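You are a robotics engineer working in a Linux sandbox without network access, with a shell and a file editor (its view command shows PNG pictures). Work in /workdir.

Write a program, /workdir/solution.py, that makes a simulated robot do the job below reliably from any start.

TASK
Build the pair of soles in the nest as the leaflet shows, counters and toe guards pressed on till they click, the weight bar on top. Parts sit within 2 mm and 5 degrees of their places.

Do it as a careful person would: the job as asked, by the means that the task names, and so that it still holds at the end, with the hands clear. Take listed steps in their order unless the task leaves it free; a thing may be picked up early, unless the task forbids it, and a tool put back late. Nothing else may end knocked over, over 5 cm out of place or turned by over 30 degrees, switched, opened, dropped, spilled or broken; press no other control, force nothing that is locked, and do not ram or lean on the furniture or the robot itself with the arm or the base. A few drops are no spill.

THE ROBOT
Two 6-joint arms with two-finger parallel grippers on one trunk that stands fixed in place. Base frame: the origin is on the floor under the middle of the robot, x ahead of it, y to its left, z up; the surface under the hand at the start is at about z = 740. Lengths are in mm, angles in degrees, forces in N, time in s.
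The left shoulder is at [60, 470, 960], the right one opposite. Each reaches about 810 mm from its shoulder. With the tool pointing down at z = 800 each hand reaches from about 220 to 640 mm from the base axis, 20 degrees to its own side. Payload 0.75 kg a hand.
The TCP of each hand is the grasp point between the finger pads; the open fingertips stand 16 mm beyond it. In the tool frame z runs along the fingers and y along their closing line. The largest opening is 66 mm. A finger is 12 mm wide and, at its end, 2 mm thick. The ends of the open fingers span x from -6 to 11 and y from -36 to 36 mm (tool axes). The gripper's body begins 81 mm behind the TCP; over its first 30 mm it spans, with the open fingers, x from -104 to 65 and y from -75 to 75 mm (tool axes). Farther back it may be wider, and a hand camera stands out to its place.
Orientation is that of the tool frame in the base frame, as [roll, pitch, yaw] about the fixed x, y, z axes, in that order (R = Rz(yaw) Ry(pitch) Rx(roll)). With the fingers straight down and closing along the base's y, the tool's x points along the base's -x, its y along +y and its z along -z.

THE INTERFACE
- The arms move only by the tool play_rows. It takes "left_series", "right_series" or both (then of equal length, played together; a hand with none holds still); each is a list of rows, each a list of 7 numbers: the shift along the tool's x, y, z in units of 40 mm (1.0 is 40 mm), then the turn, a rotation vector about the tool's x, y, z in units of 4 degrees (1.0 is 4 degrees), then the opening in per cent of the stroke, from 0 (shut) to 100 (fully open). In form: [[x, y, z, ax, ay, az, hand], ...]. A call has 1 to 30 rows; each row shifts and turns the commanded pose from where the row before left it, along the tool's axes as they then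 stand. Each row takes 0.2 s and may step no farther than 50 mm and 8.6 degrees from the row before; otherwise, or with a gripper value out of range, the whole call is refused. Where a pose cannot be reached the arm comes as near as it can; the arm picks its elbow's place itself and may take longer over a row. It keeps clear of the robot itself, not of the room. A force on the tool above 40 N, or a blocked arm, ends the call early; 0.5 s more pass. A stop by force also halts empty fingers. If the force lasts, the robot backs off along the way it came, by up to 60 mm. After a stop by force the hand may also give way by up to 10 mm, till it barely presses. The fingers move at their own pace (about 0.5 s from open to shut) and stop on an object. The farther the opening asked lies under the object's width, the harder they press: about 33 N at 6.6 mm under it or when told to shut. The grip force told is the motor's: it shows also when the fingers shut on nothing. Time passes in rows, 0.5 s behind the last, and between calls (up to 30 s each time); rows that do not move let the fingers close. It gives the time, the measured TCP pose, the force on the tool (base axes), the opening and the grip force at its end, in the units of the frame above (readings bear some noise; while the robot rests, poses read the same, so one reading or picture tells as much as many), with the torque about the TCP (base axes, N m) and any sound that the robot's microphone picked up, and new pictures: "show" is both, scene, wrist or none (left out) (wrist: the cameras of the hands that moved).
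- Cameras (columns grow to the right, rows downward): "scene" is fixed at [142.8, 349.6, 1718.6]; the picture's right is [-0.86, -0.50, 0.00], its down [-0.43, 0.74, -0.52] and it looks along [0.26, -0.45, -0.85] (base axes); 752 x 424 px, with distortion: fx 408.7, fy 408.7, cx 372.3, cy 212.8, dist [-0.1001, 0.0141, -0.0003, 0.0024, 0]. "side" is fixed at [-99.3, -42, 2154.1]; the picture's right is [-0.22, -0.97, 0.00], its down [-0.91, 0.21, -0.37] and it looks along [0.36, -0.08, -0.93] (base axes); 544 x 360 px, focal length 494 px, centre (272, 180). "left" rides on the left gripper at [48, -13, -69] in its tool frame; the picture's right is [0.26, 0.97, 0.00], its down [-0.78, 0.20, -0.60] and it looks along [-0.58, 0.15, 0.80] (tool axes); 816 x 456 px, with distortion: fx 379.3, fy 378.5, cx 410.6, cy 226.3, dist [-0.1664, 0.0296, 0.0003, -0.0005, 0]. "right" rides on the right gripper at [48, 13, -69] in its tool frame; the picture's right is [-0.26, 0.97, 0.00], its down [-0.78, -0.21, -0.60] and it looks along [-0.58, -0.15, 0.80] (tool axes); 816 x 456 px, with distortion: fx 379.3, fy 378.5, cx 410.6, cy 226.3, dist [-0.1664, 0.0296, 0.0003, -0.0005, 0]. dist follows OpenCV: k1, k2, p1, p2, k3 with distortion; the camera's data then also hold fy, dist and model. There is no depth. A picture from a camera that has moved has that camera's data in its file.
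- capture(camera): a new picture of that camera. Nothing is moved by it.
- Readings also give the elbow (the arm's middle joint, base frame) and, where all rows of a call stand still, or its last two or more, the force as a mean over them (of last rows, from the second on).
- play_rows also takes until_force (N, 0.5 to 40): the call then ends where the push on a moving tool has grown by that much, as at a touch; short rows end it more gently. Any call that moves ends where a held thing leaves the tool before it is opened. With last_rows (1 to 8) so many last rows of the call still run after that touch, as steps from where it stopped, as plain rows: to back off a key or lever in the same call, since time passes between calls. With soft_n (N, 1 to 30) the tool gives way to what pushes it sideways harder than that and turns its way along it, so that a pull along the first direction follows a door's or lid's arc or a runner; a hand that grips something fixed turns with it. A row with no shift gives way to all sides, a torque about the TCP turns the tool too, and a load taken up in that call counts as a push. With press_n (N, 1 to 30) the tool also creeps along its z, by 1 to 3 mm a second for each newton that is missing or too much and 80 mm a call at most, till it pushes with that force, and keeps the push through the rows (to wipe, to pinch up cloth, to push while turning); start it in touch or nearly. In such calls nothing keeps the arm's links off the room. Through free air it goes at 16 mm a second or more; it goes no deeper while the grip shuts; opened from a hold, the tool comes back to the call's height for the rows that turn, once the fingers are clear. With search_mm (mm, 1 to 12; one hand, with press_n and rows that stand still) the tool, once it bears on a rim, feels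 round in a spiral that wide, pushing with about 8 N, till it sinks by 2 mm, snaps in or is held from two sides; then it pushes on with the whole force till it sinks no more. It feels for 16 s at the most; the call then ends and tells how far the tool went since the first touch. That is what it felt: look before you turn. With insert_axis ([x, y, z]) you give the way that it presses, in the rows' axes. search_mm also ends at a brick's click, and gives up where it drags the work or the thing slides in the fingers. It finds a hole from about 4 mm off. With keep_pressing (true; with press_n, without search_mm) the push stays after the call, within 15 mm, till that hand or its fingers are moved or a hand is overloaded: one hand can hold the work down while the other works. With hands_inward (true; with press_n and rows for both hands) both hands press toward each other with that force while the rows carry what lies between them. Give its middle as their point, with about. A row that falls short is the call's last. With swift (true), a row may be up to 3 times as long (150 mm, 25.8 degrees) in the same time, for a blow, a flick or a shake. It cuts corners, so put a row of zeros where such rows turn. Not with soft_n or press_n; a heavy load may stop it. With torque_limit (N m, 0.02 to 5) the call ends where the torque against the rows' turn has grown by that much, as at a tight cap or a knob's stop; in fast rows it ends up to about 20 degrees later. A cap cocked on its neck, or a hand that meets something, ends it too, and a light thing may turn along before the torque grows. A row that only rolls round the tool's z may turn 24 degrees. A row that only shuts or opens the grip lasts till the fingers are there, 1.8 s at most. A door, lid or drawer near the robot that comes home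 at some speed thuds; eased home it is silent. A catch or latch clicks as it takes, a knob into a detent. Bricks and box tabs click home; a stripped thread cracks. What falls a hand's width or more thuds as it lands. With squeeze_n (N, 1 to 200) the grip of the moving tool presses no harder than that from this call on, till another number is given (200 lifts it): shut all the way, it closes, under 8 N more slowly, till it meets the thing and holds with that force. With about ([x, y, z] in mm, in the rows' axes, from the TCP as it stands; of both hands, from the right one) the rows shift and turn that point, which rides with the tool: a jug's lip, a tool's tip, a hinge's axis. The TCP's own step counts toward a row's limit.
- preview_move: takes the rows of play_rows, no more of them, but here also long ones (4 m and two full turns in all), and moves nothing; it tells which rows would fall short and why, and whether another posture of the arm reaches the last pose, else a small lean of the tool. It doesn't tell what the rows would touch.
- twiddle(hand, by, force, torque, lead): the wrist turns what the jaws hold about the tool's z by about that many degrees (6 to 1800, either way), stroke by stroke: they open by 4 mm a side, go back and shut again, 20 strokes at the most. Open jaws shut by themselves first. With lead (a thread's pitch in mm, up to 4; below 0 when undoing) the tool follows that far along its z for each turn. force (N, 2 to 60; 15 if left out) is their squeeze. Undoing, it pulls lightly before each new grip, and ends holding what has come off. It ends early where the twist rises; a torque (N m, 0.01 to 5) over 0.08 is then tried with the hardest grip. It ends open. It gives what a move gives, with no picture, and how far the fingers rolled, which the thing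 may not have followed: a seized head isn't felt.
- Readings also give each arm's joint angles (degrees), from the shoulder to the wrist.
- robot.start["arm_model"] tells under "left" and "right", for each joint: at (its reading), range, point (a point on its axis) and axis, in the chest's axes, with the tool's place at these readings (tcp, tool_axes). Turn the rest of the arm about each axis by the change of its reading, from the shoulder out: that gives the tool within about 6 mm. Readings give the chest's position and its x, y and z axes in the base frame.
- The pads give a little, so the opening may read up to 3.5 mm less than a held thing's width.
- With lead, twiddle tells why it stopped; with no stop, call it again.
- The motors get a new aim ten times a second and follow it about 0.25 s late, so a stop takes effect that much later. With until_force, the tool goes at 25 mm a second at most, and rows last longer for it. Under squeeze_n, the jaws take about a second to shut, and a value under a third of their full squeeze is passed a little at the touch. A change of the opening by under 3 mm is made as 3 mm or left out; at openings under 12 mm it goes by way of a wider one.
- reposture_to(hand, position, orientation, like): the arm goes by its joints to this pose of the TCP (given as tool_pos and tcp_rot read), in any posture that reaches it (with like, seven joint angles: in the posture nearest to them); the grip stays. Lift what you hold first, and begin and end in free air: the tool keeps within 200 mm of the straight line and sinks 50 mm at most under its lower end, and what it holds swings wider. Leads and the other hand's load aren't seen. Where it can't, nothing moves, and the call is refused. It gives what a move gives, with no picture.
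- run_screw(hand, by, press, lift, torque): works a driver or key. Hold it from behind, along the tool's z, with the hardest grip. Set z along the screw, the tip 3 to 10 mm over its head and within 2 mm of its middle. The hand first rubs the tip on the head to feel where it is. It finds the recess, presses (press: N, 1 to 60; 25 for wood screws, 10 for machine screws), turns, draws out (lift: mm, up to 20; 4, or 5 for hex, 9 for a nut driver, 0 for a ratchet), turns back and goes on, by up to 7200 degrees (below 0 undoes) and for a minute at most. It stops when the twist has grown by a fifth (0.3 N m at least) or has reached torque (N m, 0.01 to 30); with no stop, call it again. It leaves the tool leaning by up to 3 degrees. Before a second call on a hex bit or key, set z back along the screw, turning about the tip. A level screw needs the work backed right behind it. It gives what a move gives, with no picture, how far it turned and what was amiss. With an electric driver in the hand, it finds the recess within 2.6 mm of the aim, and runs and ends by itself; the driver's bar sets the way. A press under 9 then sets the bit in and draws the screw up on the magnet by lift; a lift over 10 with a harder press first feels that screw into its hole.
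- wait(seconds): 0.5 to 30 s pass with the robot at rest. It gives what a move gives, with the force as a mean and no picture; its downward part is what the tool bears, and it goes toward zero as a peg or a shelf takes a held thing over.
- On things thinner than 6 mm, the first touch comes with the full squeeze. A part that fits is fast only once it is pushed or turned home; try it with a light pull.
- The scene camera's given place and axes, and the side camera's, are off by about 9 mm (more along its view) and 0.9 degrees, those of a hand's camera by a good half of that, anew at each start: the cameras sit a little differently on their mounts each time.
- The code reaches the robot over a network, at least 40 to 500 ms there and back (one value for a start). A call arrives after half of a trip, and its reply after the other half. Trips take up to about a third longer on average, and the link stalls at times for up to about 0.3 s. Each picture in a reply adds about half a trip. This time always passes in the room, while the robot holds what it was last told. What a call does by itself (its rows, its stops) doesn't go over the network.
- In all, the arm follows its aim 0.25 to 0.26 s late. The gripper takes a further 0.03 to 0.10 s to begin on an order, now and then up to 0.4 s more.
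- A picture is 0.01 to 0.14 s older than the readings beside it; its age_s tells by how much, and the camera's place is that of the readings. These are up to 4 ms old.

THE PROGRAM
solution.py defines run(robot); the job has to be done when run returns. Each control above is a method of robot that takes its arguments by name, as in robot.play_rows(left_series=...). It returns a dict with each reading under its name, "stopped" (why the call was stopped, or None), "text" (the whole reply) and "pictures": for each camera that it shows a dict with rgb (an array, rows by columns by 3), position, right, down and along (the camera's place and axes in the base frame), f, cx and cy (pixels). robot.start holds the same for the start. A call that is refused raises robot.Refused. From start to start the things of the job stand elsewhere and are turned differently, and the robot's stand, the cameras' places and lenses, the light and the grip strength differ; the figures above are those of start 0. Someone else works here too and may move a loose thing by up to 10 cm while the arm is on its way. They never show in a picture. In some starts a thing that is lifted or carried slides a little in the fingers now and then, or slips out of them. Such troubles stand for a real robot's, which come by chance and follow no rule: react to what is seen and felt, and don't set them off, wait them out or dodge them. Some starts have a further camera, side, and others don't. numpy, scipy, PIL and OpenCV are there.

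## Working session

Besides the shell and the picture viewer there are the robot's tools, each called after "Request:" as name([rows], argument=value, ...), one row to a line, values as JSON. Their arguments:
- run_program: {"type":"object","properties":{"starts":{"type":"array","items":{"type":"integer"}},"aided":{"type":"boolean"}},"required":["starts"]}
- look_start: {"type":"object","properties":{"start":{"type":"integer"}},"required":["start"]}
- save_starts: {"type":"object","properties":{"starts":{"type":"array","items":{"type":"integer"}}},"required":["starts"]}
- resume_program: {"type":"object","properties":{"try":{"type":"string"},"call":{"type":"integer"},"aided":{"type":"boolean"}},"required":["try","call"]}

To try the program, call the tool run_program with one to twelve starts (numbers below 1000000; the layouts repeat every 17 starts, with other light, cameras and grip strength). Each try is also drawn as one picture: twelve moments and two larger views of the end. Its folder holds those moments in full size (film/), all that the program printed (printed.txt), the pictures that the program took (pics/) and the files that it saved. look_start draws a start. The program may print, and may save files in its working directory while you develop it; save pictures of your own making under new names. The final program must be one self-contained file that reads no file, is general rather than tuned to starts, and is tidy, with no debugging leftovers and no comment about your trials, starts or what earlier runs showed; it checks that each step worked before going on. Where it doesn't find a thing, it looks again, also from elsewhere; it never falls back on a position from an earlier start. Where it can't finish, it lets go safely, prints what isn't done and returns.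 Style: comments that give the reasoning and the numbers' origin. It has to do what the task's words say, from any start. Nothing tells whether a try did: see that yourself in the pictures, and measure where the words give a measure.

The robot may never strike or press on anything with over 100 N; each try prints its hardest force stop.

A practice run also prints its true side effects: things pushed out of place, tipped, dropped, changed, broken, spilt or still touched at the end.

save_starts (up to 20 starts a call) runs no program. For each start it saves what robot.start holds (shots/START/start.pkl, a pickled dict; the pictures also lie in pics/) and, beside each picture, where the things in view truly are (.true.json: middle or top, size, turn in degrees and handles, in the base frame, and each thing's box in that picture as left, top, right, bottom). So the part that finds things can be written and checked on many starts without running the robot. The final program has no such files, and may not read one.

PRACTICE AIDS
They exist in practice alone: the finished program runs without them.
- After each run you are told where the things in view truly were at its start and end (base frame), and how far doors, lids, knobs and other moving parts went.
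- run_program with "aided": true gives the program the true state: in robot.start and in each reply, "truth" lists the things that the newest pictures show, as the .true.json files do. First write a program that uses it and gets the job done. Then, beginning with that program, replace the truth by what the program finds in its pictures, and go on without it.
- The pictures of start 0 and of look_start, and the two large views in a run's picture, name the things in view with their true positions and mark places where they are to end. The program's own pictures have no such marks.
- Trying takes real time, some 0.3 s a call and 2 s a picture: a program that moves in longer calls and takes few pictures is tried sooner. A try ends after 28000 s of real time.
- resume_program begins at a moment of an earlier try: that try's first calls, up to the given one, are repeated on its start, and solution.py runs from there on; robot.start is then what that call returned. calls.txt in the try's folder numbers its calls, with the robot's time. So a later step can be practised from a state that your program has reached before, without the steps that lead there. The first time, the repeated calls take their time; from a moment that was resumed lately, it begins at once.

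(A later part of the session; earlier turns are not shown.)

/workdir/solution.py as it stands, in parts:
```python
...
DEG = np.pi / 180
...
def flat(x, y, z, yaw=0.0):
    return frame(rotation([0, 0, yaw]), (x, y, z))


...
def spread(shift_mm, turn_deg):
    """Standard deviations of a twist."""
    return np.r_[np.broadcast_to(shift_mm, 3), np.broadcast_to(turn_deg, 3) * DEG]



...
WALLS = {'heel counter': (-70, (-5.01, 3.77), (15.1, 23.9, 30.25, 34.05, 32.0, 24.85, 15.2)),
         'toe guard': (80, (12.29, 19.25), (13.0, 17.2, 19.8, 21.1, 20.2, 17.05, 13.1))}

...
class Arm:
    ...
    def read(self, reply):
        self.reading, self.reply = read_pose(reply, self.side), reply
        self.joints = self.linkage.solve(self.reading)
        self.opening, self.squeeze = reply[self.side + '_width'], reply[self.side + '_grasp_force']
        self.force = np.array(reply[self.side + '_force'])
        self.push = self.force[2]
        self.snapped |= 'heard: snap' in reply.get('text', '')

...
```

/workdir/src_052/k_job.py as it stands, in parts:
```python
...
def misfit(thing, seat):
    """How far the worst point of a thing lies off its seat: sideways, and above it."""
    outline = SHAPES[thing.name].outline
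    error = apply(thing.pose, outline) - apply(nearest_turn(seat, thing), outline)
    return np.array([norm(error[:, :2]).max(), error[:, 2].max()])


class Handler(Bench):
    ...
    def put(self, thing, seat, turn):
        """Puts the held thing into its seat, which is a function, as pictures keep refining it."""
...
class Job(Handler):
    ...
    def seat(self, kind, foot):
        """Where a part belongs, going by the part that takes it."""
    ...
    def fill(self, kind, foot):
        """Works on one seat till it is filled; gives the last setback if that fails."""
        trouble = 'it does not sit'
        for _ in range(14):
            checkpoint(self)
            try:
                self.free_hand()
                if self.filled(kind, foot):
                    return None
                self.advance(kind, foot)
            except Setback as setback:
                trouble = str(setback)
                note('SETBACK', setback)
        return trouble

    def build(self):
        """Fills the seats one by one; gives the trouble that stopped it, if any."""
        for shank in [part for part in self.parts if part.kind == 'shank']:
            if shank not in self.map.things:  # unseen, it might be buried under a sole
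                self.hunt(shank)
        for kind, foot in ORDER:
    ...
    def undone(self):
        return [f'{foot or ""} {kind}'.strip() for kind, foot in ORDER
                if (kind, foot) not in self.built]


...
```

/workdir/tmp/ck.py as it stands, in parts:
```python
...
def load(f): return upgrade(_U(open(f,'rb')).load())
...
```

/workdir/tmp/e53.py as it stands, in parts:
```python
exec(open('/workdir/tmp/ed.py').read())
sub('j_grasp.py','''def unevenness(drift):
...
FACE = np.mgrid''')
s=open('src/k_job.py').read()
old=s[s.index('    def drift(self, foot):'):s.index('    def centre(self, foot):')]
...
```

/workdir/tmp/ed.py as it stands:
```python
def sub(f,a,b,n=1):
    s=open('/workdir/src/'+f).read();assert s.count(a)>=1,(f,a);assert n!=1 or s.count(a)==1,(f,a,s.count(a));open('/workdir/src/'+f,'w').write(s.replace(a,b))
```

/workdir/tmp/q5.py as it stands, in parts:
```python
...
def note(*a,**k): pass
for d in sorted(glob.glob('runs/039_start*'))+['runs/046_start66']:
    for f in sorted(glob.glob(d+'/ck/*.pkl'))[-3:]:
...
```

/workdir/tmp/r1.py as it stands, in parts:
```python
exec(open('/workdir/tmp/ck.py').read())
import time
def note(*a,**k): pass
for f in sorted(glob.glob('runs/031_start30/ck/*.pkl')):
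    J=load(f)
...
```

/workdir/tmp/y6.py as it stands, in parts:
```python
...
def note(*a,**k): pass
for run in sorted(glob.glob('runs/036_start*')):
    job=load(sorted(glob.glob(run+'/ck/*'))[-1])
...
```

View /workdir/runs/052_start117/film.png

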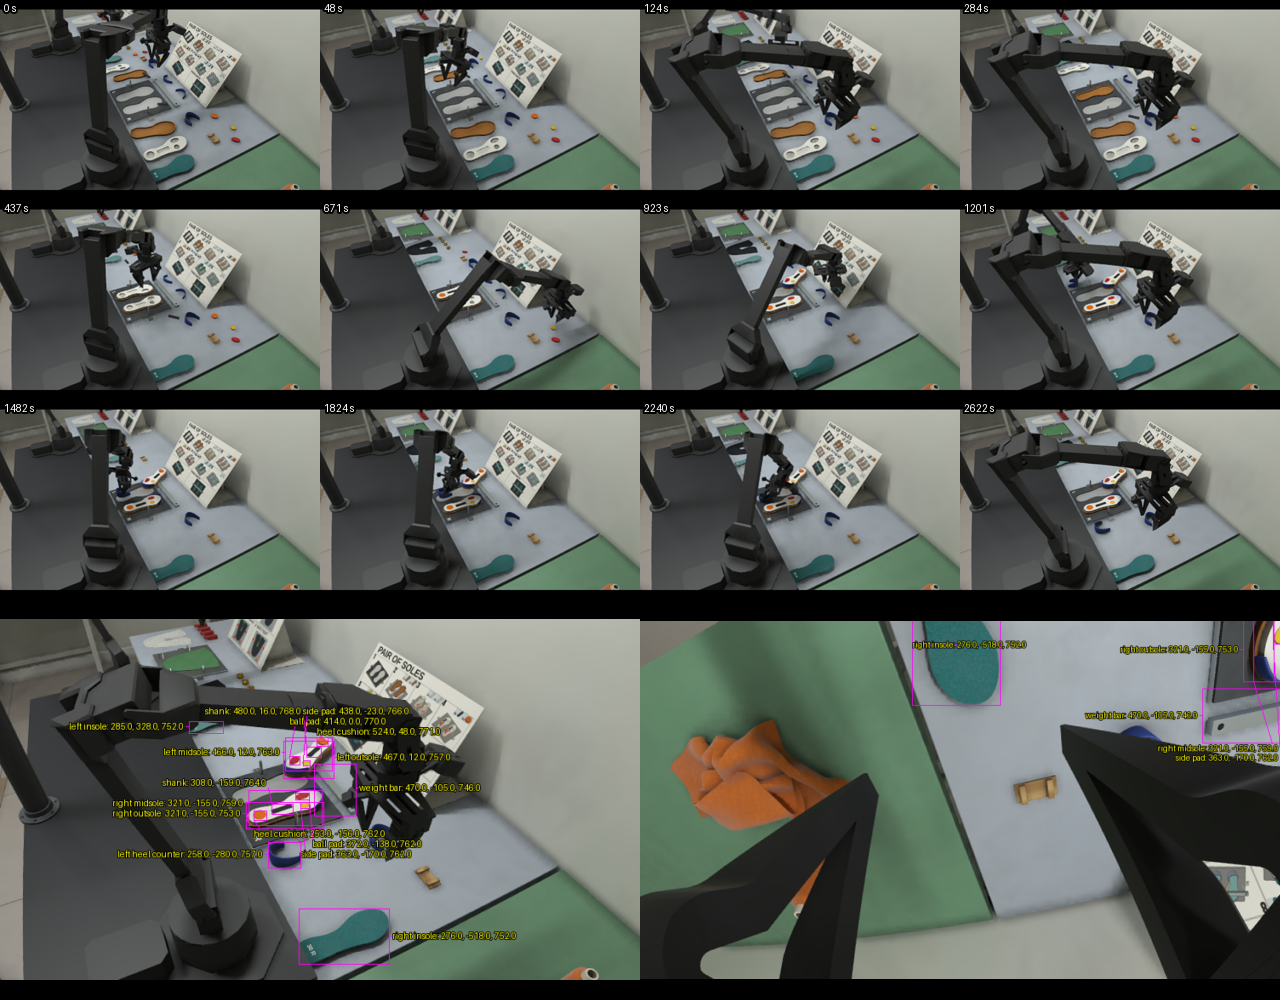

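```bash
cd /workdir && grep -n "def press" -A48 src/f_arm.py; grep -n "snapped" src/f_arm.py
```

```text
275:    def press(self, pivot, axis):
276-        """Bears down ever harder, then also tips about an axis, till a snap; and eases off."""
277-        tipped = shift(*pivot) @ frame(rotation(axis * DEG)) @ shift(*-pivot) @ self.hand
278-        start, turn, down = self.aim + self.bias, self.calibration.joints(tipped) - self.joints, 10
279-        for degrees in (0, 0, 1.5, 3, 4.5, 6, 7):
280-            down += 4 * (norm(self.force) < 27 and down < 30)  # the robot stops at 40 N
281-            self.send([start + degrees * turn + self.winding((0, 0, down))] * 2)
282-            note('   press', degrees, down, self.force, self.hand[:3, 3], to_twist(inverse(tipped) @ self.hand)[3:] / DEG, self.snapped)
283-            if self.snapped:
284-                break
285-        self.aim = self.joints
286-        self.send([(self.sent + self.aim + self.bias) / 2, self.aim + self.bias])
287-
288-    def snapshot(self):
289-        """The newest picture with the readings that go with it."""
290-        pictures = self.reply.get('pictures') or {}
291-        if self.side not in pictures:
292-            pictures = self.robot.capture(camera=self.side)['pictures']
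293-        return pictures[self.side]['rgb'], self.joints, self.opening
58:        self.snapped = False
70:        self.snapped |= 'heard: snap' in reply.get('text', '')
282:            note('   press', degrees, down, self.force, self.hand[:3, 3], to_twist(inverse(tipped) @ self.hand)[3:] / DEG, self.snapped)
283:            if self.snapped:
```

```bash
cd /workdir && sed -n '318,380p' runs/052_start117/calls.txt | awk '{printf "%s:%s%s ", $1,$2,($4=="play_rows"?"":$4)}'; echo; python - <<'E'
import json,glob,cv2,numpy as np,os
fs=sorted(glob.glob('runs/052_start117/pics/*.png'),key=lambda f:int(os.path.basename(f).split('_')[0]))
fs=[f for f in fs if 335<=int(os.path.basename(f).split('_')[0])<=440]
print(len(fs))
ims=[]
for f in fs[-42:]:
    im=cv2.resize(cv2.imread(f),None,fx=.36,fy=.36,interpolation=cv2.INTER_AREA);cv2.putText(im,os.path.basename(f)[:-4],(4,16),0,.55,(0,0,255),2);ims.append(im)
while len(ims)%6: ims.append(ims[0]*0)
cv2.imwrite('tmp/s117.png',np.vstack([np.hstack(ims[i:i+6]) for i in range(0,len(ims),6)]))
E
```

```text
318:813.9 319:816.1 320:817.7 321:819.0 322:820.8 323:821.7 324:822.9 325:828.3 326:830.0 327:831.2 328:832.3 329:833.5 330:834.5 331:835.6 332:840.3 333:845.5 334:847.9 335:850.2 336:851.9 337:852.9 338:854.0 339:858.8 340:861.0 341:861.0capture 342:862.4 343:863.6 344:864.7 345:866.2 346:867.4 347:868.3 348:869.3 349:870.2 350:871.2 351:872.2 352:873.0 353:874.2 354:877.0 355:881.6 356:884.5 357:887.7 358:892.2 359:898.9 360:901.9 361:906.4 362:912.0 363:923.1 364:925.8 365:927.7 366:929.6 367:930.6 368:931.9 369:935.0 370:937.6 371:938.9 372:940.3 373:941.6 374:943.0 375:943.0capture 376:945.0 377:946.3 378:947.7 379:949.1 380:950.4 
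31
```

View /workdir/tmp/s117.png

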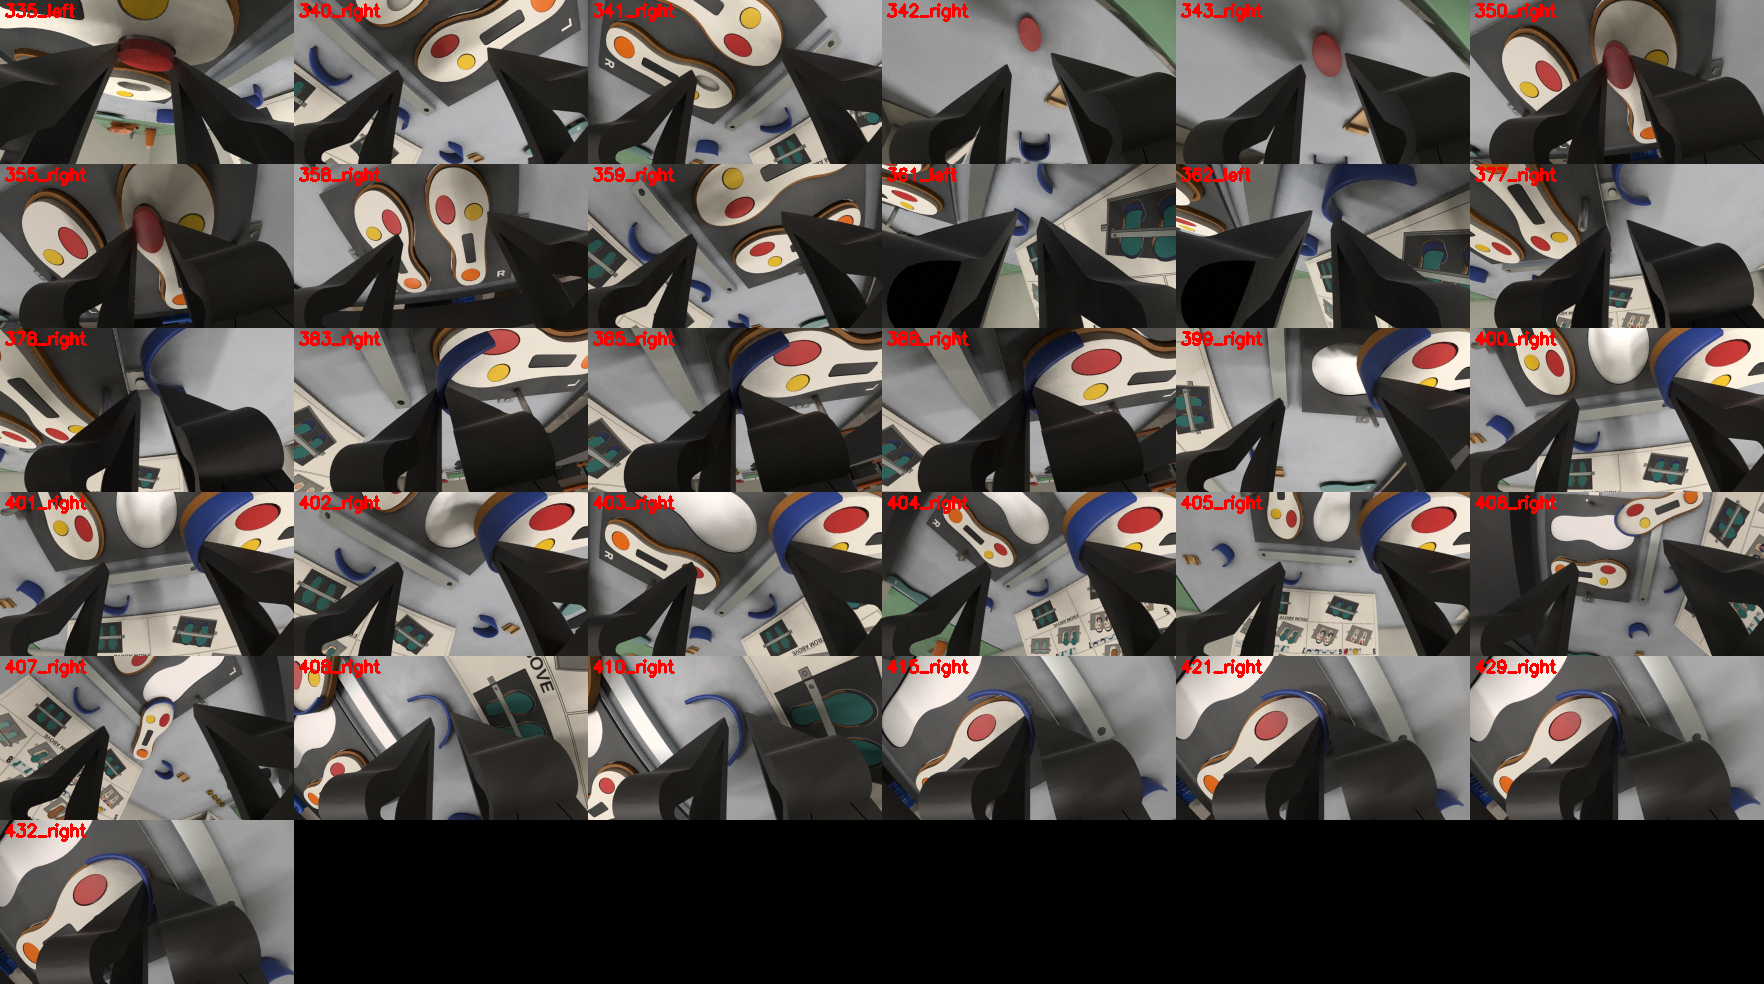

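```bash
cd /workdir && python - <<'E'
exec(open('/workdir/tmp/ed.py').read())
sub('k_job.py', '''                return trouble
            if kind == 'insole':
''', '''                return trouble
            # A wall that has clicked is fast on its sole; far off its seat, it has taken that along.
            if kind in WALLS and misfit(self.built[kind, foot], self.seat(kind, foot))[0] > 20:
                self.built = {key: part for key, part in self.built.items() if key[1] != foot}
                return f'the {foot} sole has left its pocket'
            if kind == 'insole':
''')
sub('k_job.py', "# A wall that has clicked is fast on its sole; far off its seat, it has taken that along.", "# A clicked wall is fast on its sole, so far off its seat it has taken the sole along.")
E
cat > tmp/r2.py <<'E'
exec(open('/workdir/tmp/ck.py').read())
def note(*a,**k): pass
worst=0;n=0
for d in sorted(glob.glob('runs/039_start*'))+sorted(glob.glob('runs/036_start*')):
    fs=sorted(glob.glob(d+'/ck/*.pkl'))
    for f in fs[-12::3]:
        J=load(f)
        for (k,foot),t in J.built.items():
            if k in WALLS: worst=max(worst,misfit(t,J.seat(k,foot))[0]);n+=1
print(n,worst)
J=load('runs/031_start30/ck/0486_1070.1.pkl');t=J.built['toe guard','left']
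J.map.put(t,flat(397,70,750,210*DEG),spread(1,1));print(J.build(),J.undone())
E
timeout 40 python tmp/r2.py; python build.py; python tmp/lint.py; diff tmp/solution_052.py solution.py; cp solution.py tmp/solution_053.py
```

```text
243 3.131964427121993
the left sole has left its pocket ['left outsole', 'left midsole', 'left shank', 'left heel cushion', 'left side pad', 'left ball pad', 'left toe guard', 'left heel counter', 'left insole', 'weight bar']
[]
2565a2566,2569
>             # A clicked wall is fast on its sole, so far off its seat it has taken the sole along.
>             if kind in WALLS and misfit(self.built[kind, foot], self.seat(kind, foot))[0] > 20:
>                 self.built = {key: part for key, part in self.built.items() if key[1] != foot}
>                 return f'the {foot} sole has left its pocket'
```

Request:
run_program(starts=[121,122,123])

```text
start 121: the program ran to its end; ended at 1206 s after 545 calls; force stops 0; side effects: none; picture: runs/053_start121/film.png
truly, at the start (base frame, mm): left outsole middle [368.0, 104.0, 745.0], turned -78.0 degrees; left midsole middle [359.0, 221.0, 747.0], turned -95.0 degrees; heel cushion middle [621.0, 342.0, 744.0], turned 2.0 degrees; ball pad middle [577.0, 89.0, 744.0], turned 71.0 degrees; side pad middle [662.0, 150.0, 744.0], turned 7.0 degrees; shank middle [317.0, 369.0, 742.0], turned 77.0 degrees; left insole middle [343.0, 313.0, 752.0], turned -90.0 degrees; right outsole middle [332.0, -317.0, 745.0], turned -99.0 degrees; right midsole middle [327.0, -429.0, 747.0], turned -91.0 degrees; heel cushion middle [609.0, -442.0, 744.0], turned -138.0 degrees; ball pad middle [475.0, -418.0, 744.0], turned -166.0 degrees; side pad middle [518.0, -414.0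, 744.0], turned 105.0 degrees; shank middle [591.0, -236.0, 742.0], turned 99.0 degrees; right insole middle [338.0, -524.0, 752.0], turned -94.0 degrees; weight bar middle [515.0, -159.0, 746.0], turned -92.0 degrees; left heel counter middle [732.0, 164.0, 757.0], turned -174.0 degrees
truly, at the end (base frame, mm): left outsole middle [370.0, -55.0, 753.0], turned -90.0 degrees; left midsole middle [370.0, -55.0, 759.0], turned -90.0 degrees; heel cushion middle [302.0, -55.0, 762.0], turned -26.0 degrees; ball pad middle [421.0, -70.0, 762.0], turned -90.0 degrees; side pad middle [411.0, -38.0, 762.0], turned 6.0 degrees; shank middle [356.0, -52.0, 764.0], turned 90.0 degrees; left insole middle [370.0, -55.0, 768.0], turned -90.0 degrees; right outsole middle [370.0, -155.0, 753.0], turned -90.0 degrees; right midsole middle [370.0, -155.0, 759.0], turned -90.0 degrees; heel cushion middle [302.0, -155.0, 762.0], turned -139.0 degrees; ball pad middle [421.0, -139.0, 762.0], turned -89.0 degrees; side pad middle [411.0, -171.0, 762.0], turned 104.0 degrees; shank middle [356.0, -159.0, 764.0], turned 90.0 degrees; right insole middle [369.0, -155.0, 768.0], turned -90.0 degrees; weight bar middle [371.0, -105.0, 776.0], turned -90.0 degrees; left heel counter middle [301.0, -55.0, 775.0], turned -90.0 degrees
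Both soles are built, with the weight bar on top.

start 122: the program ran to its end; ended at 1444 s after 609 calls; force stops 0; side effects: none; picture: runs/053_start122/film.png
truly, at the start (base frame, mm): left outsole middle [285.0, 105.0, 745.0], turned -79.0 degrees; left midsole middle [265.0, 224.0, 747.0], turned -87.0 degrees; heel cushion middle [587.0, 152.0, 744.0], turned 161.0 degrees; ball pad middle [446.0, 226.0, 744.0], turned 48.0 degrees; side pad middle [485.0, 173.0, 744.0], turned 102.0 degrees; shank middle [435.0, 157.0, 742.0], turned 13.0 degrees; left insole middle [262.0, 339.0, 752.0], turned -90.0 degrees; right outsole middle [305.0, -317.0, 745.0], turned -85.0 degrees; right midsole middle [289.0, -436.0, 747.0], turned -88.0 degrees; heel cushion middle [460.0, -540.0, 744.0], turned 160.0 degrees; ball pad middle [616.0, -368.0, 744.0], turned 119.0 degrees; side pad middle [576.0, -426.0, 744.0], turned 14.0 degrees; shank middle [341.0, -262.0, 751.0], turned -131.0 degrees; right insole middle [293.0, -523.0, 752.0], turned -90.0 degrees; weight bar middle [470.0, -105.0, 746.0], turned -90.0 degrees; left heel counter middle [654.0, 245.0, 757.0], turned -55.0 degrees
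truly, at the end (base frame, mm): left outsole middle [320.0, -55.0, 753.0], turned -90.0 degrees; left midsole middle [320.0, -55.0, 759.0], turned -90.0 degrees; heel cushion middle [251.0, -55.0, 762.0], turned 43.0 degrees; ball pad middle [370.0, -71.0, 762.0], turned 92.0 degrees; side pad middle [361.0, -39.0, 762.0], turned 103.0 degrees; shank middle [307.0, -51.0, 764.0], turned 90.0 degrees; left insole middle [320.0, -54.0, 768.0], turned -90.0 degrees; right outsole middle [320.0, -155.0, 753.0], turned -90.0 degrees; right midsole middle [320.0, -155.0, 759.0], turned -90.0 degrees; heel cushion middle [252.0, -155.0, 762.0], turned 160.0 degrees; ball pad middle [370.0, -139.0, 762.0], turned 91.0 degrees; side pad middle [362.0, -170.0, 762.0], turned 14.0 degrees; shank middle [306.0, -159.0, 764.0], turned 90.0 degrees; right insole middle [319.0, -155.0, 768.0], turned -90.0 degrees; weight bar middle [320.0, -105.0, 776.0], turned -90.0 degrees; left heel counter middle [251.0, -56.0, 775.0], turned -91.0 degrees
Both soles are built, with the weight bar on top.

start 123: the program ran to its end; ended at 1204 s after 529 calls; force stops 0; side effects: none; picture: runs/053_start123/film.png
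truly, at the start (base frame, mm): left outsole middle [313.0, 212.0, 745.0], turned -87.0 degrees; left midsole middle [262.0, 309.0, 747.0], turned -93.0 degrees; heel cushion middle [523.0, 161.0, 744.0], turned -32.0 degrees; ball pad middle [389.0, 470.0, 744.0], turned -174.0 degrees; side pad middle [449.0, 483.0, 744.0], turned -106.0 degrees; shank middle [558.0, 457.0, 742.0], turned 179.0 degrees; left insole middle [268.0, 410.0, 752.0], turned -88.0 degrees; right outsole middle [308.0, -232.0, 745.0], turned -88.0 degrees; right midsole middle [294.0, -325.0, 747.0], turned -90.0 degrees; heel cushion middle [547.0, -144.0, 744.0], turned 165.0 degrees; ball pad middle [572.0, -330.0, 744.0], turned 64.0 degrees; side pad middle [561.0, -256.0, 744.0], turned -76.0 degrees; shank middle [305.0, -204.0, 750.0], turned -124.0 degrees; right insole middle [290.0, -425.0, 752.0], turned -92.0 degrees; weight bar middle [470.0, -5.0, 746.0], turned -90.0 degrees; left heel counter middle [486.0, 275.0, 757.0], turned 146.0 degrees
truly, at the end (base frame, mm): left outsole middle [320.0, 45.0, 753.0], turned -90.0 degrees; left midsole middle [319.0, 45.0, 759.0], turned -90.0 degrees; heel cushion middle [250.0, 45.0, 762.0], turned -121.0 degrees; side pad middle [360.0, 61.0, 762.0], turned -100.0 degrees; shank middle [305.0, 49.0, 764.0], turned 90.0 degrees; left insole middle [319.0, 45.0, 768.0], turned -90.0 degrees; right outsole middle [320.0, -55.0, 753.0], turned -90.0 degrees; right midsole middle [320.0, -55.0, 759.0], turned -90.0 degrees; heel cushion middle [252.0, -53.0, 762.0], turned -47.0 degrees; ball pad middle [371.0, -39.0, 762.0], turned 90.0 degrees; side pad middle [362.0, -70.0, 762.0], turned -76.0 degrees; shank middle [307.0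, -58.0, 764.0], turned -91.0 degrees; right insole middle [320.0, -55.0, 768.0], turned -90.0 degrees; weight bar middle [320.0, -4.0, 776.0], turned -90.0 degrees; left heel counter middle [250.0, 45.0, 775.0], turned -91.0 degrees; left toe guard middle [401.0, 45.0, 769.0], turned -89.0 degrees
Both soles are built, with the weight bar on top.
```

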